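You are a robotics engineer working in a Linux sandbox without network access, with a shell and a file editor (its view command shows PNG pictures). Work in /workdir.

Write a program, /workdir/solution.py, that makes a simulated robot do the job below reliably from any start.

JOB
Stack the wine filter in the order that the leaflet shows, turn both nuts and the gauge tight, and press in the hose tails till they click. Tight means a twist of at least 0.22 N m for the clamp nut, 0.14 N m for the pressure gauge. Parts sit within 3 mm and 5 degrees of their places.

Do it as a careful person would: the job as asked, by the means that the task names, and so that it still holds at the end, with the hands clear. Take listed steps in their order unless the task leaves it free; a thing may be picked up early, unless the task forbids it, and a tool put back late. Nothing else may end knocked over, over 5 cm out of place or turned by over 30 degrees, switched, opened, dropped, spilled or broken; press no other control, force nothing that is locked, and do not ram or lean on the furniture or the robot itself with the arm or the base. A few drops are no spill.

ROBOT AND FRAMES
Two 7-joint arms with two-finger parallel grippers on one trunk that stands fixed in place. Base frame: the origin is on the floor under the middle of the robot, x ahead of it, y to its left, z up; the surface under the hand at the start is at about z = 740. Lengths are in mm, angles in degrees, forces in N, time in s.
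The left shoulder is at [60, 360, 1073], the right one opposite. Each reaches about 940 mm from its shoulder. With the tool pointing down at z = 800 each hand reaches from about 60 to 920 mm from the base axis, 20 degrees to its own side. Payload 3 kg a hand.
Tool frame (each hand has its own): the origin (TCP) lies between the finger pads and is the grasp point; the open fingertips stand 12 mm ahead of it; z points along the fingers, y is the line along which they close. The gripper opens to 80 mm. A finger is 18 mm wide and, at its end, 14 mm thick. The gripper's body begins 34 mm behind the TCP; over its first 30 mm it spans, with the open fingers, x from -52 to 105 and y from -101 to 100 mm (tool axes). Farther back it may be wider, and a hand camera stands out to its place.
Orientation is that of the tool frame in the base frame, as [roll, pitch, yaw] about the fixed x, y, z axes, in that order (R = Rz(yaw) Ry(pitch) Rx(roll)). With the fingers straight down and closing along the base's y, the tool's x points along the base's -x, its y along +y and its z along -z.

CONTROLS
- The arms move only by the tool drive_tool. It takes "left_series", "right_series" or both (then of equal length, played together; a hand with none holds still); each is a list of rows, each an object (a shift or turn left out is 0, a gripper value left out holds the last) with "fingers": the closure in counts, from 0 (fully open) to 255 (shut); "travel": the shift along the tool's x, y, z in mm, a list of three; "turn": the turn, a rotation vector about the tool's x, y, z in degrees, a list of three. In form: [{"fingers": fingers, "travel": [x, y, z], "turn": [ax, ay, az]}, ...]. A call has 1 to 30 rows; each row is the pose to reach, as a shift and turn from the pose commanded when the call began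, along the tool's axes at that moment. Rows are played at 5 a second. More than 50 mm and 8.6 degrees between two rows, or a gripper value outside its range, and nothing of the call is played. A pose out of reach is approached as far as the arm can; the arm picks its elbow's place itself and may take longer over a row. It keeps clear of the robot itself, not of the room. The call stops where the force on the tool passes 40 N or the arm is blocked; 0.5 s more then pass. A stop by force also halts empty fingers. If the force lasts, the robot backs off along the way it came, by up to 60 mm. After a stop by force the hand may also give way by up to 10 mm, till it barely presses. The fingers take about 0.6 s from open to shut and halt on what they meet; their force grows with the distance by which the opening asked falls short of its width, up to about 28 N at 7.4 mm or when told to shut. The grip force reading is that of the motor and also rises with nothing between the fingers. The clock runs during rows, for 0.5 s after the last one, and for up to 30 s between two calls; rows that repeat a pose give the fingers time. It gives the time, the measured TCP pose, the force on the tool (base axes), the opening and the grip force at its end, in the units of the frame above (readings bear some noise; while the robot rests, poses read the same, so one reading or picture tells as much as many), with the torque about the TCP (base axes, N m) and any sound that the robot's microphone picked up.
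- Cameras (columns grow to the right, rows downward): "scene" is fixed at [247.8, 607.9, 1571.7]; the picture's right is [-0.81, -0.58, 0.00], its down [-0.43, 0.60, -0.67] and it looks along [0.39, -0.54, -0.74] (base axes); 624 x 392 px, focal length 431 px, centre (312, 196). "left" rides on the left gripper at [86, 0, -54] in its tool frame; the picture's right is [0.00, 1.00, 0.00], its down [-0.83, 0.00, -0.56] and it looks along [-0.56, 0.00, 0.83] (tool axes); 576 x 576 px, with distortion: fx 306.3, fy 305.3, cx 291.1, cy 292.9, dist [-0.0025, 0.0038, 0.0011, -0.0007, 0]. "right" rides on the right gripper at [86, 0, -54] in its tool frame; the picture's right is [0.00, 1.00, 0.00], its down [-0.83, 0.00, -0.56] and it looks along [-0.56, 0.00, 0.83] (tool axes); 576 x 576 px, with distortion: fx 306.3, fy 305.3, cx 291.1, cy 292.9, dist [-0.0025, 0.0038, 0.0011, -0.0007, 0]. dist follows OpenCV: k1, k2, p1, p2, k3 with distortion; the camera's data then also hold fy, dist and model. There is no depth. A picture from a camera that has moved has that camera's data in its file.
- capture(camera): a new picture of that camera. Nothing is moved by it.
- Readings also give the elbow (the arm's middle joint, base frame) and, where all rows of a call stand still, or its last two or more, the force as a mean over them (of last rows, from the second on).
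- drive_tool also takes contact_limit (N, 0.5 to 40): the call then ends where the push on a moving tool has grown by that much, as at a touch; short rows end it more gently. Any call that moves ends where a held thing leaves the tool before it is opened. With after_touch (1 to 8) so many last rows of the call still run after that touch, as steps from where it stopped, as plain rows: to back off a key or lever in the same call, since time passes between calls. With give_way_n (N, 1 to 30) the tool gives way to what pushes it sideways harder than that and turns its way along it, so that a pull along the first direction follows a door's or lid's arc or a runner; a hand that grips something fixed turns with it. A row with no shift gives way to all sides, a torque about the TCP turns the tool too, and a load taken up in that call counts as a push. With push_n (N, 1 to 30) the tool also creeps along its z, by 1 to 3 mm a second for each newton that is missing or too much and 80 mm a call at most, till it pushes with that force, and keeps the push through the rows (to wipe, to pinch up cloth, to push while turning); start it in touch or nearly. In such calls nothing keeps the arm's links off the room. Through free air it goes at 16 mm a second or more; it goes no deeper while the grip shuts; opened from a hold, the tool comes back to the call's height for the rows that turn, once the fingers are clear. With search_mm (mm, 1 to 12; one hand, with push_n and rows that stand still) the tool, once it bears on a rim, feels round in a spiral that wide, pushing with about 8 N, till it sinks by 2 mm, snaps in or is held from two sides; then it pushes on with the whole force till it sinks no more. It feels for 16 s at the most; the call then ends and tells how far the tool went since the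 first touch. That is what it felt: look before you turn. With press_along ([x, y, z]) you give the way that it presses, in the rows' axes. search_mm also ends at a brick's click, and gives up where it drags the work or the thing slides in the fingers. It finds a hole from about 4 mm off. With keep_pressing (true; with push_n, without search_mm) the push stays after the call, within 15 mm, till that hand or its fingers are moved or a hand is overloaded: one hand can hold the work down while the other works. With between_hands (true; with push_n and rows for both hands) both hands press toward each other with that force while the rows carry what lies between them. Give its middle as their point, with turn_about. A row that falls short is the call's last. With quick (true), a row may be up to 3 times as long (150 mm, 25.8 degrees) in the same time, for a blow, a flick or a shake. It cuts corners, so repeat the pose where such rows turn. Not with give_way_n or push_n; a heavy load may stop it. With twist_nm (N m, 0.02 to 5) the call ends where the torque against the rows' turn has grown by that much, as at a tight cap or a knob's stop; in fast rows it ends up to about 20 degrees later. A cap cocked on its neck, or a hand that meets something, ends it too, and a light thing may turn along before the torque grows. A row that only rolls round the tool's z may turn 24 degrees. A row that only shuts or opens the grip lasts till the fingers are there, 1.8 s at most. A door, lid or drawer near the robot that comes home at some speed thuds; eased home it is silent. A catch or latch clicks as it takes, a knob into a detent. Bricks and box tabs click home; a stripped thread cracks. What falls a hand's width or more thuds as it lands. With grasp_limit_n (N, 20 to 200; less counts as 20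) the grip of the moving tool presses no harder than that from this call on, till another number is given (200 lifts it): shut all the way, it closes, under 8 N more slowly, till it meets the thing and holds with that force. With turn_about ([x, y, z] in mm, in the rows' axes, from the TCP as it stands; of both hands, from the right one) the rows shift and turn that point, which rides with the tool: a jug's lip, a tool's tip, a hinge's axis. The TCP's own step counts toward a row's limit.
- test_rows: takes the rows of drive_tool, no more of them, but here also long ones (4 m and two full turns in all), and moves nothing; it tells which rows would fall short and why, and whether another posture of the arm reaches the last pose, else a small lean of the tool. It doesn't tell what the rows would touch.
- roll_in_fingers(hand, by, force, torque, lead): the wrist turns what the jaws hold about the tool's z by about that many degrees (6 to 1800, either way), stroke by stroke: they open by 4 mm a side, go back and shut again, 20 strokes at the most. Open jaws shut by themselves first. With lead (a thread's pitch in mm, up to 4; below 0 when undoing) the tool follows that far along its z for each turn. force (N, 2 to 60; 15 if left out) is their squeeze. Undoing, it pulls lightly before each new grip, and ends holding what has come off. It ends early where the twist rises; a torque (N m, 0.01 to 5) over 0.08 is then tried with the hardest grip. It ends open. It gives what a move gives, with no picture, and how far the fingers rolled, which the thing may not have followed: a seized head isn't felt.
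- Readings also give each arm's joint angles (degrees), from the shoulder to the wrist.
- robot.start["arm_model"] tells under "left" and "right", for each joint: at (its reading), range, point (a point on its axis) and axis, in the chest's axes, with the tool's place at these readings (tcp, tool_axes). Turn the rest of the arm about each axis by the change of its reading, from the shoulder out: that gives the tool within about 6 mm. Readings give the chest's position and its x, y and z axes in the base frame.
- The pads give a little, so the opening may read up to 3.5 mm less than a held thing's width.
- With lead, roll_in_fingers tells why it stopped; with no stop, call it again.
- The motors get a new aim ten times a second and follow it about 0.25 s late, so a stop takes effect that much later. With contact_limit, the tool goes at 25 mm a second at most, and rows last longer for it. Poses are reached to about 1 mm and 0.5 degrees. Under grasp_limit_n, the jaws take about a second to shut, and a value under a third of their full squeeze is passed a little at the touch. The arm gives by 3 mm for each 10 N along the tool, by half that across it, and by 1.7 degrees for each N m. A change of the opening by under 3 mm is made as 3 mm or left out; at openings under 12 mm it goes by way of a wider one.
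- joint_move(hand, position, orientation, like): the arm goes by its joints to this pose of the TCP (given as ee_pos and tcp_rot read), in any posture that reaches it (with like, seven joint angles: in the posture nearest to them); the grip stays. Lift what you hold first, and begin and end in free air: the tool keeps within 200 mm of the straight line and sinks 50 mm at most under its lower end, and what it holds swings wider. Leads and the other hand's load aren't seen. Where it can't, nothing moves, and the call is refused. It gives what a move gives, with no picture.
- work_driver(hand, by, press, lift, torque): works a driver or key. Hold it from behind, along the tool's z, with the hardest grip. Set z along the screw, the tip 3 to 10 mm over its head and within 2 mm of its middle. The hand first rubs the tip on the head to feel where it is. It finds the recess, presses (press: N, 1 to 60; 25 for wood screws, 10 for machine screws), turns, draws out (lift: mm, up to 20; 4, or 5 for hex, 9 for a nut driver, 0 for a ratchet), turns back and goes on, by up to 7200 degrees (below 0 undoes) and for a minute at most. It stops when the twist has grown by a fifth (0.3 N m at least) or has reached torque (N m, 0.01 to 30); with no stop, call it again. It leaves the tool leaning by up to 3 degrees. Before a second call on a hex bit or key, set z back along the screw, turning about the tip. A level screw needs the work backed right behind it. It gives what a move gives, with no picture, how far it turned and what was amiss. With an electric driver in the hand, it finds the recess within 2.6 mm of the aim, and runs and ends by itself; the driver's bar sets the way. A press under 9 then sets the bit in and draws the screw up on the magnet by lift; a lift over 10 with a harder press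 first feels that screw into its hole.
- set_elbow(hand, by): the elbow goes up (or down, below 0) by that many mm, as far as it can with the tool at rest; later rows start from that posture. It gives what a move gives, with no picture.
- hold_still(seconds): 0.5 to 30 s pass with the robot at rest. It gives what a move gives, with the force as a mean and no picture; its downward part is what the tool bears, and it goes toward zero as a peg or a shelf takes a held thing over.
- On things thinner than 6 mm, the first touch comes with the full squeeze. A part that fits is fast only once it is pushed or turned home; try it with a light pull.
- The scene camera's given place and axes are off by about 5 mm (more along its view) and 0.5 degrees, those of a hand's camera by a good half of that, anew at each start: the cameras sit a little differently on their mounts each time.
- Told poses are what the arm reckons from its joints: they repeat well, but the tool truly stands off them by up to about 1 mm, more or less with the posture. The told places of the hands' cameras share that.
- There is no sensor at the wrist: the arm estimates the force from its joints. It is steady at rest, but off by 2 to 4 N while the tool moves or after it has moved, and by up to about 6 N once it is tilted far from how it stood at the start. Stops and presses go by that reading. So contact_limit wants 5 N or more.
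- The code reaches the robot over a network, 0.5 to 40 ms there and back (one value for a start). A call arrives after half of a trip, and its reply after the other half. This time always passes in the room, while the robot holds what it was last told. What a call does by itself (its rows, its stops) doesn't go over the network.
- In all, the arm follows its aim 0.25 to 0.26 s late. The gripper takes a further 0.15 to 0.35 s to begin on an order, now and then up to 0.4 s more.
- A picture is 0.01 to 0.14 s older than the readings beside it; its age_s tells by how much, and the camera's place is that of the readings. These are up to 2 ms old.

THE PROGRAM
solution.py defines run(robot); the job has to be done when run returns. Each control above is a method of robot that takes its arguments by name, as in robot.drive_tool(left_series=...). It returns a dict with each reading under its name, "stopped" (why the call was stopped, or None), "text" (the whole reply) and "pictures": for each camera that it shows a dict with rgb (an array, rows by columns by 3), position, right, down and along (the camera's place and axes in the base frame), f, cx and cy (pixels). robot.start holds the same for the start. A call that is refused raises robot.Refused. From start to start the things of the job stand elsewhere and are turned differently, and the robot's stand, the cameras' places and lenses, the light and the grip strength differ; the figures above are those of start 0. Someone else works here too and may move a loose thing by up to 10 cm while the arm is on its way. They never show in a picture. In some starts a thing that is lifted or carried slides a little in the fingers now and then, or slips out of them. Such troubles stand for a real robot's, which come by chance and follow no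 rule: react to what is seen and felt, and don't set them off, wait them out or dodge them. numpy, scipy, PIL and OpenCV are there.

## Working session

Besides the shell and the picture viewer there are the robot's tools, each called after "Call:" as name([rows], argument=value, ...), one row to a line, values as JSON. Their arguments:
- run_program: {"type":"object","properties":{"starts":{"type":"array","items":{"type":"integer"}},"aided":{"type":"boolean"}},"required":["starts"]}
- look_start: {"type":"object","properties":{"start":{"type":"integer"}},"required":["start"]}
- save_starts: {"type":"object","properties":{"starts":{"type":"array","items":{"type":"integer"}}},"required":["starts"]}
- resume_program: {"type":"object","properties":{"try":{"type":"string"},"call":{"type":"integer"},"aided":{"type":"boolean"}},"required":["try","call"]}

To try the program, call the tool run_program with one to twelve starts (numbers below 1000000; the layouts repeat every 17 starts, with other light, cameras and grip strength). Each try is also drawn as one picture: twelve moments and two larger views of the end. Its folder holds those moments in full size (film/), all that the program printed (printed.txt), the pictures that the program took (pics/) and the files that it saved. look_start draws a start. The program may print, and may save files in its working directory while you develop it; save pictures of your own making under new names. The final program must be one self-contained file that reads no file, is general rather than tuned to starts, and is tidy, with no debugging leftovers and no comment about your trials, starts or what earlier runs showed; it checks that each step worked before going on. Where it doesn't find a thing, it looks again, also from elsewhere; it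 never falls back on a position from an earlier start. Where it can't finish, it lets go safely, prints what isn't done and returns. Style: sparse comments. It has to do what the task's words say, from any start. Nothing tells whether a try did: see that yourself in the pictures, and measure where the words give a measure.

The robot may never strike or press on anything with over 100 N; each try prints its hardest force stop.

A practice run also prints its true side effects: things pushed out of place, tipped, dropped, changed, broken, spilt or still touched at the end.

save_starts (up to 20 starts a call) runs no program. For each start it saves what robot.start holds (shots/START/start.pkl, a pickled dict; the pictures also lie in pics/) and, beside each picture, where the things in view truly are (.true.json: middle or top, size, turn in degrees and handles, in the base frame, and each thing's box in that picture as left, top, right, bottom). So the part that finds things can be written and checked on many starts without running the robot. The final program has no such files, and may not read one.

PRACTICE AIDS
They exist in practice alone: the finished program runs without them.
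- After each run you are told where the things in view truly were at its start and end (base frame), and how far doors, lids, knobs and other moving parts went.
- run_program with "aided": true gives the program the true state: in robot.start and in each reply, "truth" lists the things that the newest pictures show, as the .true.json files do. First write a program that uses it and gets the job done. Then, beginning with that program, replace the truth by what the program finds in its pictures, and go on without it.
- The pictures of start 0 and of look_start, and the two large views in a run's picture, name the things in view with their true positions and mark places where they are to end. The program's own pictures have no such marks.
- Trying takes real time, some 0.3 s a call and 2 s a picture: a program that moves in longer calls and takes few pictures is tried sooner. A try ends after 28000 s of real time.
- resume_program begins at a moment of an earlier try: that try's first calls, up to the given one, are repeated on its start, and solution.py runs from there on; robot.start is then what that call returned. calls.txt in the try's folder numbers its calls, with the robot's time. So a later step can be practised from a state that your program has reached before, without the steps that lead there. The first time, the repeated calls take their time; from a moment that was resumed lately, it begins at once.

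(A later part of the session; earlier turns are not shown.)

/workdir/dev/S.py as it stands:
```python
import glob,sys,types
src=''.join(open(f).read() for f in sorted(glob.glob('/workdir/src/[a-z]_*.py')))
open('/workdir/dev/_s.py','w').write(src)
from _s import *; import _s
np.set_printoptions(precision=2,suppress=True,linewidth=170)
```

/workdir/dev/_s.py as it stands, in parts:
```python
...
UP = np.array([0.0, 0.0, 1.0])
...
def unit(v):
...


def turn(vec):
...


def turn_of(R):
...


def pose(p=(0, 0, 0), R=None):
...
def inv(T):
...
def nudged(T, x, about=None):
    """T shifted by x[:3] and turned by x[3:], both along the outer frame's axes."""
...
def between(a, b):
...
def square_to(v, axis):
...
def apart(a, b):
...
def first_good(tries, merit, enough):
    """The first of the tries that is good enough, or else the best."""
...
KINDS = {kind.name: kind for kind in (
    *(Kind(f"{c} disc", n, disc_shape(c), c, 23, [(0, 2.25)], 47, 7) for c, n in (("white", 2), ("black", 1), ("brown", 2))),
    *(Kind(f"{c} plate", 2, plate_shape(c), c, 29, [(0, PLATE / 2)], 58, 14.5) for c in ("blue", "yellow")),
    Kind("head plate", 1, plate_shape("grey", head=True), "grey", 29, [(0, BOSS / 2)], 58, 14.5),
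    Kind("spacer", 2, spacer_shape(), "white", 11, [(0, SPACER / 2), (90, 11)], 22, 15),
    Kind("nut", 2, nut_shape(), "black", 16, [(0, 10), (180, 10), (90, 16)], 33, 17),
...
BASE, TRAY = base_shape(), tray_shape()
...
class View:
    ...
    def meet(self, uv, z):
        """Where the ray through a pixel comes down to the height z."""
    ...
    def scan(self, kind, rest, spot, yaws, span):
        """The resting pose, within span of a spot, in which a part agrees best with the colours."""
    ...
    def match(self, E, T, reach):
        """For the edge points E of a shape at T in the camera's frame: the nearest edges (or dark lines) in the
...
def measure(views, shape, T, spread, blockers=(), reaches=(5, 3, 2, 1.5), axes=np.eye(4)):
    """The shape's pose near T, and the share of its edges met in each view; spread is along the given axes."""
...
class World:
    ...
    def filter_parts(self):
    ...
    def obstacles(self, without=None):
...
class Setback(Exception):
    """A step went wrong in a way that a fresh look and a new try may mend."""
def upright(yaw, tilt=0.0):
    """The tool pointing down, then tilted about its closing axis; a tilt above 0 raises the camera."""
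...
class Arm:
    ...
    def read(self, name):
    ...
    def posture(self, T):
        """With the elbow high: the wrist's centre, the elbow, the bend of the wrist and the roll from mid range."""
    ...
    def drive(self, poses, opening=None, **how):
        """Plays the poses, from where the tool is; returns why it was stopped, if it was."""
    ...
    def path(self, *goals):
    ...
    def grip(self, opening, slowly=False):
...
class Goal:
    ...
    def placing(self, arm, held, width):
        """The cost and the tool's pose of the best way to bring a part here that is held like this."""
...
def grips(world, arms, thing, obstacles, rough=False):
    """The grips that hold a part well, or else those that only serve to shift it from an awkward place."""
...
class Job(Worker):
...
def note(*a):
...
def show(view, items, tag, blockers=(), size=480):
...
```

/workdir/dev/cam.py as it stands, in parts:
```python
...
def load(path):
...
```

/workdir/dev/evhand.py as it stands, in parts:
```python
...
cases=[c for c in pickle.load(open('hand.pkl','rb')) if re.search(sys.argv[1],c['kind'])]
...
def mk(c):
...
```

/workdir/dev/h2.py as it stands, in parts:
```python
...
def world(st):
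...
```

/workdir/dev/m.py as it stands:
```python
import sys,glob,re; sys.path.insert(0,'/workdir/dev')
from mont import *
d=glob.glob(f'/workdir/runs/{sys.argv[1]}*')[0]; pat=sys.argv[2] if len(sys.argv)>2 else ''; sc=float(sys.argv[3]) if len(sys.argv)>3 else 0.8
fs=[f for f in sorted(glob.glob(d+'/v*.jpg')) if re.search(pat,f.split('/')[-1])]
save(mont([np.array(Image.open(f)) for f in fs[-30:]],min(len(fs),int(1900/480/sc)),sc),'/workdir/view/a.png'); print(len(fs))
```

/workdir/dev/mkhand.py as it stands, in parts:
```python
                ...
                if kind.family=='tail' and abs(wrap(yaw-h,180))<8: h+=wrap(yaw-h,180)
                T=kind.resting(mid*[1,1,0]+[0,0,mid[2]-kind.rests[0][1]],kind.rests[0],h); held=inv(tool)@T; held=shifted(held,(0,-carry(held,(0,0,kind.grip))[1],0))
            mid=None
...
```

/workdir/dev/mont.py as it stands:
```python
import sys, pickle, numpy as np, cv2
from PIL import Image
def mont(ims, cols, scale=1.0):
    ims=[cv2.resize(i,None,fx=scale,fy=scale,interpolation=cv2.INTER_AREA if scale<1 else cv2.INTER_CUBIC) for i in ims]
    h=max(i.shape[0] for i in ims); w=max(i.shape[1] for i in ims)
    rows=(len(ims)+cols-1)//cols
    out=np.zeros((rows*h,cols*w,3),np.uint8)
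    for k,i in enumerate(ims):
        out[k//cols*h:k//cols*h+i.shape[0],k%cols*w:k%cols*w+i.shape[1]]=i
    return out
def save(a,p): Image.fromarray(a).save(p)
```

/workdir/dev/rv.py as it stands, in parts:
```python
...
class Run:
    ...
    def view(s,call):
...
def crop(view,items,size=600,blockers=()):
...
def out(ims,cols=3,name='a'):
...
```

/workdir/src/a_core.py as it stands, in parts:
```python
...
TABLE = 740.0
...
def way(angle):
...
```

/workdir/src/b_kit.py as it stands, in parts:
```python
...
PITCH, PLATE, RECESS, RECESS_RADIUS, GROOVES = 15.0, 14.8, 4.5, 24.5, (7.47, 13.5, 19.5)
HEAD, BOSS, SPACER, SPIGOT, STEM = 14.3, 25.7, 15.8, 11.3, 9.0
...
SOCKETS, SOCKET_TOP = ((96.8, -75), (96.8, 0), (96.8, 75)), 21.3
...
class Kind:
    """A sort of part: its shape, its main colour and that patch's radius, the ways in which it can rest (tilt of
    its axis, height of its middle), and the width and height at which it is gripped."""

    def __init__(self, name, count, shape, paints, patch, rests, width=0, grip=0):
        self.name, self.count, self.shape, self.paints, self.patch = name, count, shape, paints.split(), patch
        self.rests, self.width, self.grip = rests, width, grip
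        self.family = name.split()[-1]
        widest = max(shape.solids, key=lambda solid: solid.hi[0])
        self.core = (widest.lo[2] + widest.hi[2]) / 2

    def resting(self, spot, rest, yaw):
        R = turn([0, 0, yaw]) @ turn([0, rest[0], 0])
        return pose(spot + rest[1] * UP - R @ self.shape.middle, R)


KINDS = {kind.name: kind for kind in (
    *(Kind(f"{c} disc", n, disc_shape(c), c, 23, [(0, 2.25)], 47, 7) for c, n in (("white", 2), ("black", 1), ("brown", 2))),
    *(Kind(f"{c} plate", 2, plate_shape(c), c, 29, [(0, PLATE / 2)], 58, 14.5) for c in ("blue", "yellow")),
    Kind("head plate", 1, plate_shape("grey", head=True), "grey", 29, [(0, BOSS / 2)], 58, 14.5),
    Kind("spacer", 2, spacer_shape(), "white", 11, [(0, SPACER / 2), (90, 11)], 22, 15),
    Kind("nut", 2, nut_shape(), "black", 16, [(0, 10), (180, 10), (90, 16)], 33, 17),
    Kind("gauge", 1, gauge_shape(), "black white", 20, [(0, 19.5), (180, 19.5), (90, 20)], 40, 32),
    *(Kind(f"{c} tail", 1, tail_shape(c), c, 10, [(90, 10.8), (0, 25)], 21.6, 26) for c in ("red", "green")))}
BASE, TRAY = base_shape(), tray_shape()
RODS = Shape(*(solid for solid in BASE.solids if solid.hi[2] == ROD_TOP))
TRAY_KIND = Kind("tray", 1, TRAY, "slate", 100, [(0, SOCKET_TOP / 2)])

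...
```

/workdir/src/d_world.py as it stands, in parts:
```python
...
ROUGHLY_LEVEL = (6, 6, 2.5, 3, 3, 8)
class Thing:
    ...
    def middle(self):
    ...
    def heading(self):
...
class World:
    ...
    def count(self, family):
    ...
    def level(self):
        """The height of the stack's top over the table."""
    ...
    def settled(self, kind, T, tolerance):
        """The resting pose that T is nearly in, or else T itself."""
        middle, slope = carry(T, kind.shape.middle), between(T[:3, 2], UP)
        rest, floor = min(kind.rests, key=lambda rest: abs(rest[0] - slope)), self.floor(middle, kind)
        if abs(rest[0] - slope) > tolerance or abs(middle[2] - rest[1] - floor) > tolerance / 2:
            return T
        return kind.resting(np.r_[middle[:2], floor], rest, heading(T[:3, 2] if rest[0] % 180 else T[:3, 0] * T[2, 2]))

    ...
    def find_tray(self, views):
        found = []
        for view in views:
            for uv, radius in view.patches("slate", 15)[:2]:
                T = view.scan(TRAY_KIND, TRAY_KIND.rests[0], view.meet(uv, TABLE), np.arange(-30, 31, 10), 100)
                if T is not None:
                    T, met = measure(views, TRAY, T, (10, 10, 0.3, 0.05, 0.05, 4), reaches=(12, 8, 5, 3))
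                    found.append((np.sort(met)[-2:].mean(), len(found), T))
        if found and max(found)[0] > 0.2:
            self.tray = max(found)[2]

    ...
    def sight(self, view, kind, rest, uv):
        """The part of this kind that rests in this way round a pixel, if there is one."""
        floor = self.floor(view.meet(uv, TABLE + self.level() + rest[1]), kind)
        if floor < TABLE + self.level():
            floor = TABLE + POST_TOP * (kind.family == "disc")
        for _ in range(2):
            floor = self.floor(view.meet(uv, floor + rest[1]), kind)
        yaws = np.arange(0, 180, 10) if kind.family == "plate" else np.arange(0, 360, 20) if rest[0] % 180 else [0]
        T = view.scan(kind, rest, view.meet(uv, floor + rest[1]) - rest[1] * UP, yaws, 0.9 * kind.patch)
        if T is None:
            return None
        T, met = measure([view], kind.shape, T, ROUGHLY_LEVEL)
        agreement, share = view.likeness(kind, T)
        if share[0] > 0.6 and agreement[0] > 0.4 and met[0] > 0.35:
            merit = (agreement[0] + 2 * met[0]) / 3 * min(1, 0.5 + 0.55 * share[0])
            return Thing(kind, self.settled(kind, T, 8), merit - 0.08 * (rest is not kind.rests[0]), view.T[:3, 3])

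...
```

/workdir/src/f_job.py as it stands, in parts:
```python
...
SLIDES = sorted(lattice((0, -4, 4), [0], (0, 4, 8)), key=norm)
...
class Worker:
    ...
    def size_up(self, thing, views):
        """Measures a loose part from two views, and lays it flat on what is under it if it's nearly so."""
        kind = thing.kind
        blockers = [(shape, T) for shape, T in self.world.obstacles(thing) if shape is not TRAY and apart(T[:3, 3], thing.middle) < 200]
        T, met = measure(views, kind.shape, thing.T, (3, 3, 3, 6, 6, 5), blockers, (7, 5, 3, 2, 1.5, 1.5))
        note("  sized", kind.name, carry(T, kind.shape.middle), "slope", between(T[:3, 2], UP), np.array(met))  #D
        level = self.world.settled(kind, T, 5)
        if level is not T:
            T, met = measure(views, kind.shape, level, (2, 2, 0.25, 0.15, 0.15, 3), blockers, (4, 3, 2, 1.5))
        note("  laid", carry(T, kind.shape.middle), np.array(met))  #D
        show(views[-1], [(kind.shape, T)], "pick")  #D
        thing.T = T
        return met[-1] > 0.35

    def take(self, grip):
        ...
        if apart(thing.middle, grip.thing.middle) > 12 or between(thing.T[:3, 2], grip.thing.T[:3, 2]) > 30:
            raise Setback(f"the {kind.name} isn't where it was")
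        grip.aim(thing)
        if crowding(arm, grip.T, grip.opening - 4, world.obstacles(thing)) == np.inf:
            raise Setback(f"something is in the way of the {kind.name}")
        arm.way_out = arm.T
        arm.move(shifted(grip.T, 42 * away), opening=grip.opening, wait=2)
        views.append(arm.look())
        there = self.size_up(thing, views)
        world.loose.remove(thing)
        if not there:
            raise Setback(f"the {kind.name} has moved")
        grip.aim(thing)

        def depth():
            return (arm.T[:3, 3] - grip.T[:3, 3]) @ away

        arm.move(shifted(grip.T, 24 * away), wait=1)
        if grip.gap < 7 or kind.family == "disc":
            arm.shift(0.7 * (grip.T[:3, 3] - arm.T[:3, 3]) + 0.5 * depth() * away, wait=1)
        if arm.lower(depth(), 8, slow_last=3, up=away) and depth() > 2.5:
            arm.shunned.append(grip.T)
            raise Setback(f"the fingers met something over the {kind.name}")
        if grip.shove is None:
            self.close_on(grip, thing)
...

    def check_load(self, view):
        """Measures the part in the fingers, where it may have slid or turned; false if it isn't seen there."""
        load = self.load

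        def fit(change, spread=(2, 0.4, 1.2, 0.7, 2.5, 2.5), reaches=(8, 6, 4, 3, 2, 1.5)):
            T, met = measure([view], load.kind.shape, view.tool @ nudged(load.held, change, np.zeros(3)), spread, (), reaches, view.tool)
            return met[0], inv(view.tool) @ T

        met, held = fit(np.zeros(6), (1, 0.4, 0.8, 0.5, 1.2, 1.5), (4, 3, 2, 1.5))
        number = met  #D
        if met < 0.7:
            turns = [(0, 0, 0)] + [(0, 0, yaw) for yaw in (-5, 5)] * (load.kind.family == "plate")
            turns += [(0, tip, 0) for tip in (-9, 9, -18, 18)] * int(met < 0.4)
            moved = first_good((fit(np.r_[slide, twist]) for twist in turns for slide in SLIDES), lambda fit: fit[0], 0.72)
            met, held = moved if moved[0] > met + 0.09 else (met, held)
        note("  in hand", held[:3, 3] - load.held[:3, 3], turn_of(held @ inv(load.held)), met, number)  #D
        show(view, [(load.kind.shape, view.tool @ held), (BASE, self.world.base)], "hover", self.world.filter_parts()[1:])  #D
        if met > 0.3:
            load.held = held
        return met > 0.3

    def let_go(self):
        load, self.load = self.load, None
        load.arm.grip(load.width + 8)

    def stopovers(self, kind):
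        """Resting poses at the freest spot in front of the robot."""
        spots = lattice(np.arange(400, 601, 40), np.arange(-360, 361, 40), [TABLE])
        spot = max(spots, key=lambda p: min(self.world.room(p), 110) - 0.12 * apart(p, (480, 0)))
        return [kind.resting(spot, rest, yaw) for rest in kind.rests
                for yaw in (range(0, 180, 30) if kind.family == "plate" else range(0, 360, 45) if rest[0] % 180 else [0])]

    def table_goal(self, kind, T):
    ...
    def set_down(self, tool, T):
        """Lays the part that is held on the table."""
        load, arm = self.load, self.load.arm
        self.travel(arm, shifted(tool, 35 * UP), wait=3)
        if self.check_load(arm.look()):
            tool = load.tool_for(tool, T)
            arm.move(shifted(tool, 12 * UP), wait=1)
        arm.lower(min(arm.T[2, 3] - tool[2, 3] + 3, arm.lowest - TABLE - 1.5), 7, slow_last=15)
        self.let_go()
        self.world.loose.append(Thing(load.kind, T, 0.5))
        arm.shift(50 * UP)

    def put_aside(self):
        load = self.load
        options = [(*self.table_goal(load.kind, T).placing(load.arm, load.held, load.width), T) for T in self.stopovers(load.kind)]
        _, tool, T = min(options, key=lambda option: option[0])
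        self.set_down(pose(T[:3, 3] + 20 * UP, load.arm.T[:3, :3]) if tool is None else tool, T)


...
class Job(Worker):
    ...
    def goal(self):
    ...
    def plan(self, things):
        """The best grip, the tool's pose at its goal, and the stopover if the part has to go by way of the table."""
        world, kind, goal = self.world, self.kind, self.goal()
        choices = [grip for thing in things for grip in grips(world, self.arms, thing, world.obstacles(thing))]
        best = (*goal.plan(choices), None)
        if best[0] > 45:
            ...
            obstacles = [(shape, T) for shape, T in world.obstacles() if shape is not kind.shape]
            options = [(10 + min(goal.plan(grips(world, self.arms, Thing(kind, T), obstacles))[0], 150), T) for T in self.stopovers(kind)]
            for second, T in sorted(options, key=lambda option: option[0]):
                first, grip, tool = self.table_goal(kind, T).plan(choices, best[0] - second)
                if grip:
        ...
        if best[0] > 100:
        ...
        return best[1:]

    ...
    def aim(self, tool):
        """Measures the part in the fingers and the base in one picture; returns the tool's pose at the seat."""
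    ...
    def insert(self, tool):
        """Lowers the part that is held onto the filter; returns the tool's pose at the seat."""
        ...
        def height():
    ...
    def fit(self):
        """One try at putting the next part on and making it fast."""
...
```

```bash
cd /workdir && python dev/m.py 029_start168 '_(12[0-3]|14[0-9])_(pick|hover)' 0.7; cat > dev/h6.py <<'EOF'
from rv import *
class R: start={}
j=Job(R)
def q5(arm,T):
    wrist,elbow,bend,roll=arm.posture(T); z=T[:3,2]; line=unit(wrist-arm.shoulder); high=square_to(UP,line); f=unit(wrist-elbow); f=unit(f-0.215*square_to(high,f))
    return between(square_to(z,f),-square_to(high,f)),bend
rows=[]
for d in sorted(glob.glob('/workdir/runs/02[3-9]*')):
    try: L=open(d+'/log.txt').read().splitlines()
    except: continue
    prev={}
    for l in L:
        m=re.match(r'\[(\d+)\|\d+\]     \. (.) drive.*?\[([-\d. ]+)\]y([-\d.]+)l\[([-\d. ]+)\].* q \[([^]]*)\]',l)
        if not m: continue
        T=pose(np.array(m.group(3).split(),float),turn(np.r_[np.array(m.group(5).split(),float),0])@upright(float(m.group(4))))
        q=np.array(m.group(6).split(),float); arm=j.left if m.group(2)=='l' else j.right
        e,b=q5(arm,T); key=tuple((T[:3,3]/30).round())+(round(float(m.group(4))/10),)
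        if key!=prev.get(arm) and (e>85 or abs(q[2])>60): print(d[-12:],m.group(1),m.group(2),T[:3,3].round(),m.group(4),m.group(5),'est',round(e),round(b),q)
        prev[arm]=key
EOF
cd dev; python h6.py | awk '{k=$1 int($2/25)} k!=p {print} {p=k}' | head -70
```

```text
4
023_start122 19 l [521.  56. 926.] 33.6  11.15 -16.6  est 32 37 [-40.  40. 101.]
023_start122 27 l [621. 172. 928.] -116.3 -17.63   9.02 est 24 54 [-55.  70. -68.]
023_start122 75 l [613. 100. 957.] -74.6 -0.22  0.04 est 0 50 [ 27.  54. -67.]
023_start122 269 l [554. -53. 883.] -90.0 -0.2  0.1 est 0 44 [ 36.  51. -72.]
023_start122 316 l [331. -74. 870.] -104.9 0.03 0.1  est 0 32 [ 49.  45. -80.]
023_start122 339 l [ 448. -287.  871.] -104.8 -0.1  -0.39 est 0 58 [ 48.  68. -66.]
023_start122 441 r [532. 152. 876.] -0.0  -0.1 -10.1 est 12 40 [-65.  61.  83.]
023_start122 452 r [800. -54. 962.] -20.0  -4.71 -14.04 est 12 56 [-60.  70.  66.]
023_start122 476 r [800. -54. 961.] -20.0  -5.01 -14.35 est 13 56 [-58.  69.  66.]
023_start123 19 l [590.  -6. 930.] 47.4  14.58 -13.54 est 26 50 [-34.  53. 108.]
023_start123 27 l [679. 122. 930.] -117.8 -17.68   9.55 est 23 60 [ -2.  57. -99.]
023_start123 89 r [ 601. -286.  879.] 134.9 0.07 0.07 est 0 35 [  -7.   36. -122.]
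023_start123 179 r [ 669. -313.  879.] 75.1 0.12 0.07 est 0 41 [ -6.  41. -67.]
023_start123 265 l [ 388. -112.  796.] -91.2 0.  0.1 est 0 28 [ 37.  35. -61.]
023_start123 280 l [663.  49. 847.] -75.4  0.34 -0.12 est 1 45 [ 43.  54. -72.]
023_start123 312 r [760. -55. 870.] 104.9  0.03 -0.1  est 0 60 [-12.  60. -76.]
023_start123 362 r [ 804. -426.  870.] 74.8 0.12 0.07 est 0 57 [ -6.  57. -77.]
023_start123 389 l [782.  70. 887.] -149.8 0.09 0.05 est 0 65 [  39.   71. -142.]
023_start123 413 r [ 637. -422.  870.] 158.8 10.53 27.88 est 6 79 [  15.   81. -176.]
023_start123 442 r [ 424. -391.  870.] 110.0 28.37 10.05 est 33 51 [  35.   52. -151.]
023_start123 451 r [594.  -2. 814.] 179.9   0.34 -56.3  est 122 36 [-121.   36.  -31.]
023_start125 19 l [538. -51. 929.] 41.3  13.12 -15.09 est 27 49 [-31.  50. 107.]
023_start125 27 l [640.  67. 928.] -123.6 -16.83  11.18 est 24 58 [  14.   56. -110.]
023_start125 68 l [697. 310. 870.] -90.5 -0.1 -0.1 est 0 42 [ -6.  42. -82.]
023_start125 118 r [536. 208. 870.] 161.3 -0.09  0.03 est 0 56 [-45.  65. -91.]
023_start125 168 l [499. 370. 960.] -165.7 -1.12  9.21 est 1 54 [  -1.   54. -166.]
023_start125 191 r [ 618. -376.  879.] 90.0 -0.2  0.2 est 0 36 [-11.  37. -84.]
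023_start125 216 l [573. 524. 870.] -93.4 0.11 0.19 est 0 34 [  24.   36. -128.]
023_start125 263 l [ 599. -158.  868.] -157.3 -0.08  0.18 est 0 57 [  23.   60. -124.]
023_start125 278 l [605. -15. 948.] 60.2  8.71 -5.11 est 12 56 [42. 65. 72.]
023_start125 301 l [613.  -0. 847.] -75.4 -0.29 -0.08 est 0 42 [ 35.  48. -63.]
023_start125 407 r [ 721. -292.  892.] 74.9 -0.05 -0.19 est 0 47 [  6.  48. -73.]
023_start125 431 l [702.  58. 958.] -169.2 -0.55  9.77 est 5 75 [ -54.   90. -121.]
023_start126 19 l [ 533. -101.  930.] 37.4  12.01 -15.87 est 26 51 [-33.  54. 106.]
023_start126 27 l [645.  11. 929.] -127.7 -15.86  12.51 est 23 61 [-13.  60. -93.]
023_start126 178 r [ 623. -430.  879.] 119.9 0. 0. est 0 37 [ -16.   38. -116.]
023_start126 253 r [717. -77. 882.] 149.8 0.14 0.04 est 0 53 [ -32.   58. -110.]
023_start126 277 l [ 439. -247.  871.] -104.8 -0.22 -0.05 est 0 52 [ 35.  58. -65.]
023_start126 406 r [ 653. -518.  875.] -6.8  -3.52 -29.49 est 139 7 [ 68.   3. -67.]
023_start126 434 r [ 784. -467.  989.] 50.2 -11.22   9.97 est 12 83 [ 26.  85. -69.]
023_start126 450 r [ 783. -468.  990.] 50.0 -11.44   9.86 est 12 82 [ 26.  85. -69.]
023_start127 19 l [533. 103. 931.] 39.0  12.33 -15.23 est 32 37 [-38.  39. 100.]
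023_start127 27 l [623. 228. 929.] -111.2 -18.8   7.4 est 25 53 [ -6.  50. -98.]
023_start127 74 l [611. 150. 955.] -74.8  0.03 -0.1  est 0 48 [ 37.  56. -78.]
023_start127 76 l [613. 150. 907.] -74.8  0.03 -0.1  est 0 42 [ 42.  52. -81.]
023_start127 118 l [604. 692. 796.] 3.3 -0.2  -0.01 est 0 35 [ 64.  57. -64.]
023_start127 125 l [613. 150. 907.] -75.3  0.22 -0.05 est 0 42 [ 54.  60. -88.]
023_start127 175 l [686. 421. 990.] -50.1 11.45  9.84 est 13 69 [ 37.  77. -78.]
023_start127 200 l [612. 150. 914.] -75.0  0.49 -0.28 est 1 43 [ 53.  60. -87.]
023_start127 235 l [612. 151. 955.] -75.3 -0.08  0.29 est 0 49 [ 48.  63. -85.]
023_start127 251 l [613. 150. 955.] -77.5 0.29 0.06 est 0 48 [ 47.  62. -87.]
023_start127 280 r [430. 129. 797.] 91.1 0.1 0.1 est 0 32 [ 40.  40. -64.]
023_start127 302 l [535.  -7. 869.] -89.9 -0.1 -0.  est 0 39 [ 59.  59. -88.]
023_start127 326 l [ 400.  521. 1059.] 0.1 -0.2 -0.2 est 0 60 [ 43.  76. -61.]
023_start127 354 l [430.  -1. 873.] -90.0 -0.2 -0.1 est 0 32 [ 70.  63. -90.]
023_start127 376 l [ 400.  520. 1060.] -0.4 -0.2 -0.2 est 0 60 [ 46.  80. -65.]
023_start127 405 l [728.  83. 886.] -165.2 -0.01  0.41 est 0 55 [  52.   68. -167.]
023_start127 440 l [605. 164. 966.] -60.2 -8.33 -4.77 est 10 39 [ 54.  56. -77.]
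023_start127 462 l [604. 163. 965.] -59.6 -8.63 -5.06 est 11 38 [ 45.  49. -71.]
023_start127 480 l [605. 164. 965.] -59.8 -8.38 -4.88 est 10 38 [ 37.  45. -66.]
023_start128 19 l [587.  -9. 929.] 47.1  14.43 -13.55 est 26 50 [-37.  54. 109.]
023_start128 27 l [681. 120. 928.] -118.2 -17.53   9.63 est 23 60 [-20.  59. -89.]
023_start128 62 l [538. 102. 902.] -28.3 -16.77 -30.83 est 180 17 [112.  37. -72.]
023_start128 77 r [689. -15. 929.] 125.0 16.18 11.58 est 22 65 [  12.   64. -106.]
023_start128 118 l [664.  52. 956.] -74.3 -0.54  0.06 est 1 56 [ 56.  74. -77.]
023_start128 125 l [664.  51. 786.] -75.3  0.15 -0.17 est 0 39 [ 65.  61. -80.]
023_start128 164 l [660.  50. 954.] -74.8 0.04 0.22 est 0 56 [ 44.  67. -72.]
023_start128 175 l [664.  50. 955.] -74.8 0.16 0.56 est 0 57 [ 45.  68. -72.]
023_start128 211 l [662.  51. 955.] -104.6  0.1  -0.03 est 0 56 [ 33.  62. -96.]
023_start128 229 r [ 664. -320.  788.] 45.1 0.07 0.07 est 0 31 [ 30.  35. -61.]Traceback (most recent call last):
  File "/workdir/dev/h6.py", line 18, in <module>
    if key!=prev.get(arm) and (e>85 or abs(q[2])>60): print(d[-12:],m.group(1),m.group(2),T[:3,3].round(),m.group(4),m.group(5),'est',round(e),round(b),q)
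                                                      ~~~~~^^^^^^^^^^^^^^^^^^^^^^^^^^^^^^^^^^^^^^^^^^^^^^^^^^^^^^^^^^^^^^^^^^^^^^^^^^^^^^^^^^^^^^^^^^^^^^^
BrokenPipeError: [Errno 32] Broken pipe
```

View /workdir/view/a.png

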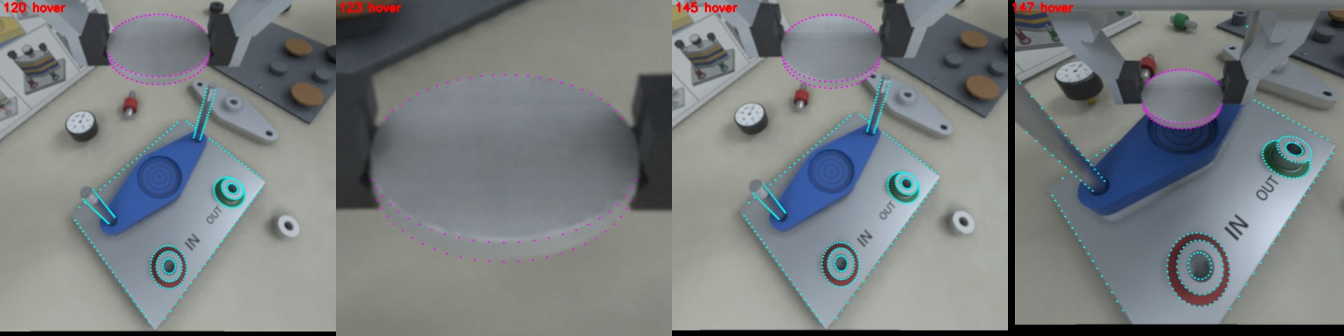

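```bash
cd /workdir/dev && sed -i 's/02\[3-9\]/02[5-9]/; s/abs(q\[2\])>60/abs(q[2])>62/' h6.py && python h6.py > /tmp/h6.txt; awk '{k=$1 int($2/40)} k!=p {print} {p=k}' /tmp/h6.txt | cut -c1-150| head -40; grep -h "elbow" ../runs/029_start165/calls.txt | head -2 | cut -c1-200
```

```text
025_start156 26 l [485. 148. 901.] -26.2 -15.59 -31.45 est 180 22 [ -68.   43.   82.  148. -116.   30.   82.]
025_start156 44 r [506.  24. 903.] 41.0  22.57 -26.36 est 180 13 [ 22.  21.   9. 125. -97.  -3.  86.]
025_start156 83 l [686. 465. 869.] 15.8 0.48 0.14 est 1 42 [-145.  -43.  130.  106.   42.   52.  -19.]
025_start158 26 l [534. 192. 902.] -19.2 -11.75 -32.97 est 180 20 [ -65.   33.   74.  142. -114.   20.   86.]
025_start158 56 l [ 664. -150.  883.] -30.0 -0.14 -0.04 est 0 68 [-120.  -67.  138.   50.   40.   73.   -3.]
025_start158 81 l [663. 150. 913.] -37.6  0.68 -0.27 est 1 47 [-112.  -42.  123.  105.   41.   57.  -43.]
025_start158 182 r [ 592. -250.  879.] -29.9 0.05 0.09 est 0 35 [-101.  -43.  111.  125.   54.   52.    6.]
025_start158 202 r [665. 153. 914.] 44.9 -2.83  1.42 est 1 82 [-126.  -74.  132.   31.   45.   87.  -13.]
025_start158 487 r [592. 200. 810.] 14.6  11.19 -42.97 est 89 22 [ 65.  55. -25.  88. -59.   9.  98.]
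025_start158 522 r [591.  99. 795.] 179.2   0.26 -65.12 est 115 47 [  34.   47.   15.  103. -120.   55.  -35.]
025_start162 26 l [538. 107. 904.] -28.0 -16.38 -30.81 est 180 17 [ 48.  15. -27. 147. -31. -18.  29.]
025_start162 42 r [547. -17. 902.] 35.0  20.37 -28.83 est 180 13 [  30.   22.   -5.  121. -102.   -8.   95.]
025_start162 147 l [660.  51. 956.] -74.8 -0.26 -0.18 est 0 55 [-22.  51.  66.  93. -49.  69. -21.]
025_start166 26 l [492. 149. 903.] -25.6 -15.13 -31.34 est 179 21 [ -65.   34.   79.  146. -115.   22.   86.]
025_start166 44 r [505.  24. 903.] 40.8  22.98 -26.4  est 180 13 [  32.   21.   -2.  123. -103.   -7.   95.]
025_start166 80 r [613. 100. 954.] 37.7 -0.75  0.81 est 0 63 [-105.  -50.  129.   79.   39.   71.  -17.]
025_start166 650 r [ 684. -427.  798.] -32.8 -16.11 -25.19 est 112 13 [ 15.  39. -26. 119. -55.  -2.  86.]
028_start156 527 r [ 839. -159.  826.] -137.5  35.59 -39.01 est 104 22 [-10.  62.  37.  80.  64.   3.  71.]
028_start156 560 l [402.   2. 798.] -91.3 -29.89   0.57 est 100 20 [  40.   22.    8.  136.   92.   18. -133.]
029_start155 26 l [533. 188. 902.] -19.8 -11.75 -32.65 est 180 20 [ 33.  10. -15. 155.  -8. -20.   8.]
029_start155 52 r [ 399. -520. 1058.] -0.1  0.1 -0.3 est 0 59 [-146.   50.  128.  148.  -39.   73.    8.]
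029_start155 219 l [ 603. -114.  879.] -44.9 0.07 0.07 est 0 54 [-106.  -54.  135.   82.   40.   62.  -24.]
029_start155 244 l [661. 150. 914.] -44.8 -0.85 -0.29 est 1 46 [-114.  -39.  127.  106.   39.   55.  -50.]
029_start155 303 l [597. -18. 869.] -146.0 0.22 0.03 est 0 45 [-108.  -42.  138.  101.   36.   51. -132.]
029_start155 322 l [662. 148. 846.] -74.7 0.21 0.37 est 0 41 [-114.  -49.  127.  104.   49.   53.  -84.]
029_start159 26 l [496.  62. 903.] -34.3 -19.67 -28.83 est 180 18 [ 32.  12.   3. 151.   3. -18.  -3.]
029_start159 42 r [497. -65. 903.] 34.0  19.75 -29.01 est 180 18 [   7.   15.   18.  130. -130.   -2.  120.]
029_start159 589 r [386.  -1. 870.] 89.7 30.3  -0.16 est 86 19 [   3.   13.   47.  145.   72.   11. -112.]
029_start159 626 r [541. -52. 956.] 179.9   0.17 -60.4  est 117 36 [ 125.   82.  -76.  132.  116.   15. -205.]
029_start159 641 r [ 411. -481. 1052.] 14.0 -0.07 -5.07 est 2 53 [ 100.   56. -127.  151.   48.   73.  -72.]
029_start160 26 l [502.  19. 904.] -37.7 -21.14 -27.52 est 180 15 [ 62.  19. -34. 140. -52. -17.  49.]
029_start160 42 r [ 492. -109.  902.] 30.1  17.52 -30.53 est 180 21 [-23.  22.  65. 150.  54. -28. -54.]
029_start160 107 l [ 399.  519. 1062.] 0.3 -0.   0.3 est 0 61 [-142.   54.  126.  146.  -42.   77.   11.]
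029_start160 461 r [ 654. -517.  875.] -7.2  -3.86 -29.75 est 144 7 [ 12.  27. -21. 123.  78.   8. -73.]
029_start160 484 r [530.   3. 954.] -0.0  -0.1 -10.1 est 11 37 [108.  40. -74. 120.  44.  48.  10.]
029_start160 524 r [401.  -1. 798.] 90.2 30.1  -0.42 est 104 20 [  28.   24.   20.  136.   93.   12. -135.]
029_start161 26 l [520. 242. 904.] -51.6 -27.28 -21.76 est 93 19 [ -22.    3.   38.  147.   86.   18. -117.]
029_start161 43 r [510.  70. 903.] 43.9  24.52 -25.11 est 178 10 [ 25.  24.  10. 122. -82.  -3.  71.]
029_start164 26 l [520. 241. 901.] -51.5 -27.17 -21.75 est 94 19 [ -13.    3.   30.  147.   88.   18. -118.]
029_start164 42 r [508.  69. 903.] 43.7  24.19 -25.16 est 180 10 [ 36.  23.  -2. 124. -73.  -6.  66.]
```

```bash
cd /workdir && cp -r src /tmp/src_before && python - <<'EOF'
import re
def sub(f,a,b,n=1):
    s=open(f).read(); assert s.count(a)>=1,(f,a); assert n==0 or s.count(a)==n,(f,a,s.count(a)); open(f,'w').write(s.replace(a,b))
k='src/b_kit.py'
sub(k,'''    """A sort of part: its shape, its main colour and that patch's radius, the ways in which it can rest (tilt of
    its axis, height of its middle), and the width and height at which it is gripped."""''','''    """A sort of part: its shape, its main colour and that patch's radius, the slopes of its axis at which it can
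    rest, and the width and height at which it is gripped."""''')
sub(k,'''    def resting(self, spot, rest, yaw):
        R = turn([0, 0, yaw]) @ turn([0, rest[0], 0])
        return pose(spot + rest[1] * UP - R @ self.shape.middle, R)
''','''    def height(self, slope):
        """How high its middle is over what it touches."""
        down, across = way(slope)[:2]
        return max(solid.hi[0] * across + (self.shape.middle[2] - z) * down
                   for solid in self.shape.solids for z in (solid.lo[2], solid.hi[2]))

    def resting(self, spot, slope, yaw):
        R = turn([0, 0, yaw]) @ turn([0, slope, 0])
        return pose(spot + self.height(slope) * UP - R @ self.shape.middle, R)

    def either_way(self, T):
        """The pose and, for a tail, whose ends look alike, the same end for end."""
        return [T] + [T @ pose((0, 0, 2 * self.core), turn([180, 0, 0]))] * (self.family == "tail")
''')
sub(k,'[(0, 2.25)]','[0]'); sub(k,'[(0, PLATE / 2)]','[0]'); sub(k,'[(0, BOSS / 2)]','[0]'); sub(k,'[(0, SPACER / 2), (90, 11)]','[0, 90]')
sub(k,'[(0, 10), (180, 10), (90, 16)]','[0, 48, 90, 180]'); sub(k,'[(0, 19.5), (180, 19.5), (90, 20)]','[0, 51, 90, 180]')
sub(k,'[(90, 10.8), (0, 25)]','[90, 0]'); sub(k,'[(0, SOCKET_TOP / 2)]','[0]')
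w='src/d_world.py'
sub(w,'''        rest, floor = min(kind.rests, key=lambda rest: abs(rest[0] - slope)), self.floor(middle, kind)
        if abs(rest[0] - slope) > tolerance or abs(middle[2] - rest[1] - floor) > tolerance / 2:
            return T
        return kind.resting(np.r_[middle[:2], floor], rest, heading(T[:3, 2] if rest[0] % 180 else T[:3, 0] * T[2, 2]))''','''        rest, floor = min(kind.rests, key=lambda rest: abs(rest - slope)), self.floor(middle, kind)
        if abs(rest - slope) > tolerance or abs(middle[2] - kind.height(rest) - floor) > tolerance / 2:
            return T
        return kind.resting(np.r_[middle[:2], floor], rest, heading(T[:3, 2] if rest % 180 else T[:3, 0] * T[2, 2]))''')
sub(w,'view.scan(TRAY_KIND, TRAY_KIND.rests[0], ','view.scan(TRAY_KIND, 0, ')
sub(w,'''        floor = self.floor(view.meet(uv, TABLE + self.level() + rest[1]), kind)
''','''        height = kind.height(rest)
        floor = self.floor(view.meet(uv, TABLE + self.level() + height), kind)
''')
sub(w,'''            floor = self.floor(view.meet(uv, floor + rest[1]), kind)''','''            floor = self.floor(view.meet(uv, floor + height), kind)''')
sub(w,'if rest[0] % 180 else [0]','if rest % 180 else [0]')
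sub(w,'view.meet(uv, floor + rest[1]) - rest[1] * UP','view.meet(uv, floor + height) - height * UP')
sub(w,'''        T, met = measure([view], kind.shape, T, ROUGHLY_LEVEL)
''','''        T, met = max((measure([view], kind.shape, T, ROUGHLY_LEVEL) for T in (kind.either_way(T) if rest else [T])), key=lambda fit: fit[1])
''')
sub(w,'(rest is not kind.rests[0])','(rest != kind.rests[0])')
j='src/f_job.py'
sub(j,'''        T, met = measure(views, kind.shape, thing.T, (3, 3, 3, 6, 6, 5), blockers, (7, 5, 3, 2, 1.5, 1.5))
''','''        T, met = max((measure(views, kind.shape, T, (3, 3, 3, 6, 6, 5), blockers, (7, 5, 3, 2, 1.5, 1.5))
                      for T in kind.either_way(thing.T)), key=lambda fit: sum(fit[1]))
''')
sub(j,'''        there = self.size_up(thing, views)
        world.loose.remove(thing)
        if not there:
            raise Setback(f"the {kind.name} has moved")
        grip.aim(thing)
''','''        there = self.size_up(thing, views)
        if there and between(thing.T[:3, 2], grip.thing.T[:3, 2]) > 90:
            thing.merit = 1.0
            raise Setback(f"the {kind.name} lies the other way round")
        world.loose.remove(thing)
        if not there:
            raise Setback(f"the {kind.name} has moved")
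        grip.aim(thing)
''')
sub(j,'''        """Resting poses at the freest spot in front of the robot."""''','''        """Costs and poses in which to let a part go at the freest spot in front of the robot. One that is to be
        turned over may be let go a little short of lying, and tips the rest of the way."""''')
sub(j,'''        return [kind.resting(spot, rest, yaw) for rest in kind.rests
                for yaw in (range(0, 180, 30) if kind.family == "plate" else range(0, 360, 45) if rest[0] % 180 else [0])]
''','''        return [(0 if slope in kind.rests else slope - 80, kind.resting(spot, slope, yaw))
                for slope in kind.rests + [99, 108] * (180 in kind.rests)
                for yaw in (range(0, 180, 30) if kind.family == "plate" else range(0, 360, 45) if slope % 180 else [0])]
''')
sub(j,'Thing(load.kind, T, 0.5)','Thing(load.kind, self.world.settled(load.kind, T, 20), 0.5)')
sub(j,'''        options = [(*self.table_goal(load.kind, T).placing(load.arm, load.held, load.width), T) for T in self.stopovers(load.kind)]
        _, tool, T = min(options, key=lambda option: option[0])
''','''        options = [(cost, *self.table_goal(load.kind, T).placing(load.arm, load.held, load.width), T)
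                   for cost, T in self.stopovers(load.kind)]
        *_, tool, T = min(options, key=lambda option: sum(option[:2]))
''')
sub(j,'''            options = [(10 + min(goal.plan(grips(world, self.arms, Thing(kind, T), obstacles))[0], 150), T) for T in self.stopovers(kind)]
''','''            options = [(10 + cost + goal.plan(grips(world, self.arms, Thing(kind, world.settled(kind, T, 20)), obstacles), 150)[0], T)
                       for cost, T in self.stopovers(kind)]
''')
EOF
grep -n "rest\[\|rests" src/*.py | cut -c1-170; sed -n 60,130p src/a_core.py; sed -n 155,241p src/a_core.py
```

```text
src/b_kit.py:140:    def __init__(self, name, count, shape, paints, patch, rests, width=0, grip=0):
src/b_kit.py:142:        self.rests, self.width, self.grip = rests, width, grip
src/d_world.py:68:        rest, floor = min(kind.rests, key=lambda rest: abs(rest - slope)), self.floor(middle, kind)
src/d_world.py:132:        """The part of this kind that rests in this way round a pixel, if there is one."""
src/d_world.py:147:            return Thing(kind, self.settled(kind, T, 8), merit - 0.08 * (rest != kind.rests[0]), view.T[:3, 3])
src/d_world.py:156:                    found += [self.sight(view, kind, rest, uv) for rest in kind.rests]
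src/e_arm.py:172:        like = [-self.sign * heading(self.rest[:3, 3] - self.shoulder), -30, 0, 140, 0, 70, self.sign * self.posture(self.rest)[3] - 45]
src/e_arm.py:173:        self.call("joint_move", hand=self.side, position=self.rest[:3, 3].tolist(), like=[float(angle) for angle in like],
src/e_arm.py:174:                  orientation=Rotation.from_matrix(self.rest[:3, :3]).as_euler("xyz", degrees=True).tolist())
src/f_job.py:45:        if apart(arm.T[:3, 3], arm.rest[:3, 3]) > 30:
src/f_job.py:291:        return [(0 if slope in kind.rests else slope - 80, kind.resting(spot, slope, yaw))
src/f_job.py:292:                for slope in kind.rests + [99, 108] * (180 in kind.rests)

def nudged(T, x, about=None):
    """T shifted by x[:3] and turned by x[3:], both along the outer frame's axes."""
    about = T[:3, 3] if about is None else about
    R = turn(x[3:6])
    return pose(about + x[:3] + R @ (T[:3, 3] - about), R @ T[:3, :3])


def heading(v):
    return np.degrees(np.arctan2(v[1], v[0]))


def way(angle):
    return np.array([np.cos(np.radians(angle)), np.sin(np.radians(angle)), 0.0])


def wrap(angle, period=360.0):
    return (angle + period / 2) % period - period / 2


def between(a, b):
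    return np.degrees(np.arccos(np.clip((unit(a) * unit(b)).sum(-1), -1, 1)))


def square_to(v, axis):
    return unit(v - (v * axis).sum(-1, keepdims=True) * axis)


def apart(a, b):
    return np.hypot(a[0] - b[0], a[1] - b[1])


def aligning(a, b):
    return turn(unit(np.cross(a, b) + [1e-9, 0, 0]) * between(a, b))


def lattice(*axes):
    return np.stack(np.meshgrid(*axes, indexing="ij"), -1).reshape(-1, len(axes))


def first_good(tries, merit, enough):
    """The first of the tries that is good enough, or else the best."""
    made = []
    for result in tries:
        made.append(result)
        if merit(result) > enough:
            break
    return max(made, key=merit)


# ---------------------------------------------------------------- shapes

# Bounds of log brightness, red over green and yellow over blue, all against the table top.
PAINTS = {
    "table": ((-0.9, 0.3), (-0.035, 0.04), (-0.055, 0.08)),
    "white": ((-0.35, 0.8), (-0.09, 0.02), (-0.22, -0.06)),
    "grey": ((-0.6, 0.7), (-0.11, 0.0), (-0.27, -0.08)),
    "steel": ((-1.3, 0.8), (-0.13, 0.03), (-0.3, -0.055)),
    "slate": ((-1.0, -0.33), (-0.14, -0.02), (-0.32, -0.11)),
    "black": ((-4.0, -0.85), (-0.25, 0.15), (-0.45, 0.12)),
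    "hole": ((-4.0, -0.5), (-1.0, 1.0), (-1.5, 2.0)),
    "blue": ((-2.0, 0.1), (-0.85, -0.22), (-1.5, -0.5)),
    "yellow": ((-1.6, 0.2), (0.04, 0.33), (0.8, 2.3)),
    "brown": ((-1.4, -0.1), (0.19, 0.42), (0.26, 0.7)),
    "brass": ((-2.2, 0.3), (0.06, 0.5), (0.35, 2.3)),
    "red": ((-2.2, 0.0), (0.5, 1.8), (0.05, 1.0)),
    "green": ((-2.2, 0.0), (-1.4, -0.3), (-0.25, 0.5)),
}
PAINT_NUMBER = {name: i for i, name in enumerate(PAINTS)}


class Shape:
    """The solids, coloured spots and edges of a thing, in its own frame."""

    def __init__(self, *solids):
        self.solids, self.spots, self.curves, self.flanks = list(solids), [], [], []
        self.sides_seen = {}

    def curve(self, P, tangent, weight=1.0, dark=False):
        self.curves.append(np.c_[P, tangent, np.full(len(P), weight), np.full(len(P), dark)])

    def ring(self, r, z, at=(0, 0), n=40, **how):
        a = np.arange(n) * 2 * np.pi / n
        self.curve(np.c_[at[0] + r * np.cos(a), at[1] + r * np.sin(a), np.full(n, z)],
                   np.c_[-np.sin(a), np.cos(a), np.zeros(n)], **how)

    def line(self, a, b, n=24, **how):
        a, b = np.array(a, float), np.array(b, float)
        self.curve(a + np.linspace(0.06, 0.94, n)[:, None] * (b - a), np.tile(unit(b - a), (n, 1)), **how)

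    def rectangle(self, xs, ys, z, **how):
        for x, y in zip(xs, ys):
            self.line((x, ys[0], z), (x, ys[1], z), **how)
            self.line((xs[0], y, z), (xs[1], y, z), **how)

    def flank(self, r, z0, z1, at=(0, 0), weight=1.0):
        self.flanks.append((r, np.linspace(z0, z1, int(4 + (z1 - z0) ** 0.65))[1:-1], np.array(at, float), weight))

    def finish(self, step):
        """Spreads points over the surface, step apart."""
        self.lo = np.min([solid.lo for solid in self.solids], axis=0)
        self.hi = np.max([solid.hi for solid in self.solids], axis=0)
        self.middle = (self.lo + self.hi) / 2
        self.radius = norm(self.hi - self.lo) / 2
        found = []
        for solid in self.solids:
            counts = np.maximum(np.round((solid.hi - solid.lo) / step), 1).astype(int)
            X = lattice(*(lo + (hi - lo) * (np.arange(n + 2) - 0.5) / n for lo, hi, n in zip(solid.lo, solid.hi, counts)))
            d = solid.distance(X)
            X, d = X[(d > 0) & (d < step)], d[(d > 0) & (d < step)]
            normal = unit(np.stack([solid.distance(X + 0.01 * e) - d for e in np.eye(3)], 1))
            X = X - d[:, None] * normal
            found.append(np.c_[X, normal, np.full(len(X), PAINT_NUMBER[solid.paint])][self.distance(X + normal) > 0.3])
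        found = np.vstack(found)
        self.points, self.normals, self.paints = found[:, :3], found[:, 3:6], found[:, 6].astype(int)
        for spot in self.spots:
            self.paints[spot.distance(self.points) < 0.01] = PAINT_NUMBER[spot.paint]
        return self

    def distance(self, X):
        return np.min([solid.distance(X) for solid in self.solids], axis=0)

    def hides(self, P, eye, margin=-0.25):
        span, to = norm(eye - P), unit(eye - P)
        gone, hidden, live = np.full(len(P), 0.6), np.zeros(len(P), bool), np.arange(len(P))
        for step in range(40):
            if not len(live):
                break
            d = self.distance(P[live] + to[live] * gone[live, None])
            hidden[live[d < margin]] = True
            gone[live] += np.maximum(d - margin, 0.6 + 0.08 * step)
            live = live[(d >= margin) & (gone[live] < span[live] - 20)]
        return hidden

    def side_seen(self, eye):
        """The surface points that an eye sees, with weights that also give the lesser colours a say."""
        key = tuple(np.round(unit(eye - self.middle) * 5))
        if key not in self.sides_seen:
            facing = (unit(eye - self.points) * self.normals).sum(1)
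            seen = np.flatnonzero(facing > 0.15)
            seen = seen[~self.hides(self.points[seen], eye)]
            area = np.bincount(self.paints[seen], facing[seen])
            self.sides_seen[key] = seen, facing[seen] / np.sqrt(area[self.paints[seen]] + 3)
        return self.sides_seen[key]

    def edges(self, eye):
        rows = list(self.curves)
        for r, zs, at, weight in self.flanks:
            to = eye[:2] - at
            spread = np.arccos(min(1.0, r / (np.hypot(*to) + 1e-9)))
            for a in np.arctan2(to[1], to[0]) + np.array([-spread, spread]):
                row = np.tile([at[0] + r * np.cos(a), at[1] + r * np.sin(a), 0, 0, 0, 1, weight * (spread > 0.3), 0],
                              (len(zs), 1))
                row[:, 2] = zs
                rows.append(row)
        return np.vstack(rows)
```

```bash
cd /workdir && cat > dev/ed.py <<'EOF'
def sub(f,a,b,n=1):
    s=open(f).read(); assert s.count(a)>=1,(f,a); assert n==0 or s.count(a)==n,(f,a,s.count(a)); open(f,'w').write(s.replace(a,b))
EOF
python - <<'EOF'
import sys; sys.path.insert(0,'dev')
from ed import sub
j='src/f_job.py'
sub(j,'''        """Measures a loose part from two views, and lays it flat on what is under it if it's nearly so."""''','''        """A loose part as two views show it, laid flat on what is under it if it's nearly so; None if it's gone."""''')
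sub(j,'''        thing.T = T
        return met[-1] > 0.35
''','''        return Thing(kind, T, 0.9) if met[-1] > 0.35 else None
''')
sub(j,'''        there = self.size_up(thing, views)
        if there and between(thing.T[:3, 2], grip.thing.T[:3, 2]) > 90:
            thing.merit = 1.0
            raise Setback(f"the {kind.name} lies the other way round")
        world.loose.remove(thing)
        if not there:
            raise Setback(f"the {kind.name} has moved")
        grip.aim(thing)
''','''        world.loose.remove(thing)
        thing = self.size_up(thing, views)
        if thing is None:
            raise Setback(f"the {kind.name} has moved")
        if between(thing.T[:3, 2], grip.thing.T[:3, 2]) > 90:
            world.loose.append(thing)
            raise Setback(f"the {kind.name} lies the other way round")
        grip.aim(thing)
''')
sub(j,'self.world.obstacles(thing) if shape is not TRAY and apart(T[:3, 3], thing.middle) < 200]','self.world.obstacles() if shape is not TRAY and apart(T[:3, 3], thing.middle) < 200]')
s=open(j).read(); a=s.index('    def check_load'); b=s.index('    def let_go')
s=s[:a]+'''    def check_load(self, view):
        """Measures the part in the fingers, where it may have slid or turned; false if it isn't seen there."""
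        load, kind = self.load, self.load.kind

        def fit(held, spread=(2, 0.4, 1.2, 0.7, 2.5, 2.5), reaches=(8, 6, 4, 3, 2, 1.5)):
            T, met = measure([view], kind.shape, view.tool @ held, spread, (), reaches, view.tool)
            return met[0], inv(view.tool) @ T

        met, held = fit(load.held, (1, 0.4, 0.8, 0.5, 1.2, 1.5), (4, 3, 2, 1.5))
        number = met  #D
        if met < 0.7:
            turns = [(0, 0, 0)] + [(0, 0, yaw) for yaw in (-5, 5)] * (kind.family == "plate")
            turns += [(0, tip, 0) for tip in (-9, 9, -18, 18)] * int(met < 0.4)
            starts = [nudged(T, np.r_[slide, twist], np.zeros(3)) for twist in turns for slide in SLIDES for T in kind.either_way(load.held)]
            moved = first_good(map(fit, starts), lambda fit: fit[0], 0.72)
            met, held = moved if moved[0] > met + 0.09 else (met, held)
        note("  in hand", held[:3, 3] - load.held[:3, 3], turn_of(held @ inv(load.held)), met, number)  #D
        show(view, [(load.kind.shape, view.tool @ held), (BASE, self.world.base)], "hover", self.world.filter_parts()[1:])  #D
        if met < (0.18 if kind.name == "white disc" else 0.3):
            return False
        load.held = held
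        return True

'''+s[b:]
open(j,'w').write(s)
EOF
cd dev && sed -i 's/kind.rests\[0\]\[1\]/kind.height(kind.rests[0])/' mkhand.py && python mkhand.py 029_start16 029_start159 && python evhand.py 'tail' | tail -22
```

```text
698
2 023123 422 red tail 0 [-10.48  -1.7    5.92] [ 87.12  -1.51 155.  ] 0.63 0.42055015285286945
14 023130 487 green tail 0 [-5.97 -4.19  4.86] [ -60.62   -0.39 -169.46] 0.36 0.1680286671968472
30 025162 511 red tail 0 [0. 0. 0.] [0. 0. 0.] 0.09 0.08997986807900386
36 029159 571 red tail 0 [-12.91   3.06   2.32] [ -56.66   -0.86 -168.94] 0.39 0.15338792977100388
43 029161 465 red tail 0 [-9.01 -0.18  7.02] [ 91.54  -0.48 154.78] 0.68 0.5034418194792476
44 029161 467 red tail 1 [0.34 0.03 1.3 ] [0.02 3.7  0.49] 0.67 0.5211240789265965
48 029164 527 green tail 0 [0. 0. 0.] [0. 0. 0.] 0.16 0.16453551307507705
57 median [-0.36  0.03 -0.04  0.   -0.21  0.03  0.67] mad [0.22 0.14 0.32 0.02 0.32 0.39 0.05]
```

```bash
cd /workdir/dev && cat > /tmp/v.py <<'EOF'
import sys; sys.path.insert(0,'/workdir/dev'); sys.argv=['x','tail']
from evhand import *
res=pickle.load(open('/tmp/res.pkl','rb')); ims=[]
for i in (2,14,30,36,43,48):
    c=cases[i]; v=mk(c); k=KINDS[c['kind']]
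    ims.append(crop(v,[(k.shape,v.tool@res[i][0]),(k.shape,v.tool@c['held'])],500))
out(ims)
EOF
python /tmp/v.py; grep "in hand\|sized red" ../runs/029_start161/log.txt | tail -7 | cut -c1-150
```

```text
[441|591]   in hand [ 0.07 -0.   -0.03] [ 0.    0.03 -0.  ] 0.86 0.86
[459|613]   sized red tail [640.63 -71.14 750.84] slope 90.40 [0.65 0.69]
[465|622]   in hand [ 1.4  -0.15  2.76] [0.02 3.86 0.5 ] 0.69 0.49
[467|625]   in hand [-0.22 -0.08  0.31] [0.01 0.15 0.08] 0.67 0.67
[493|682]   in hand [-0.34 -0.13 -0.35] [ 0.   -0.11 -0.34] 0.70 0.70
[510|712]   in hand [0.27 0.09 2.16] [ 0.   -0.94  0.03] 0.69 0.12
[512|714]   in hand [ 0.07  0.15 -0.05] [-0.01  0.02 -0.19] 0.68 0.68
```

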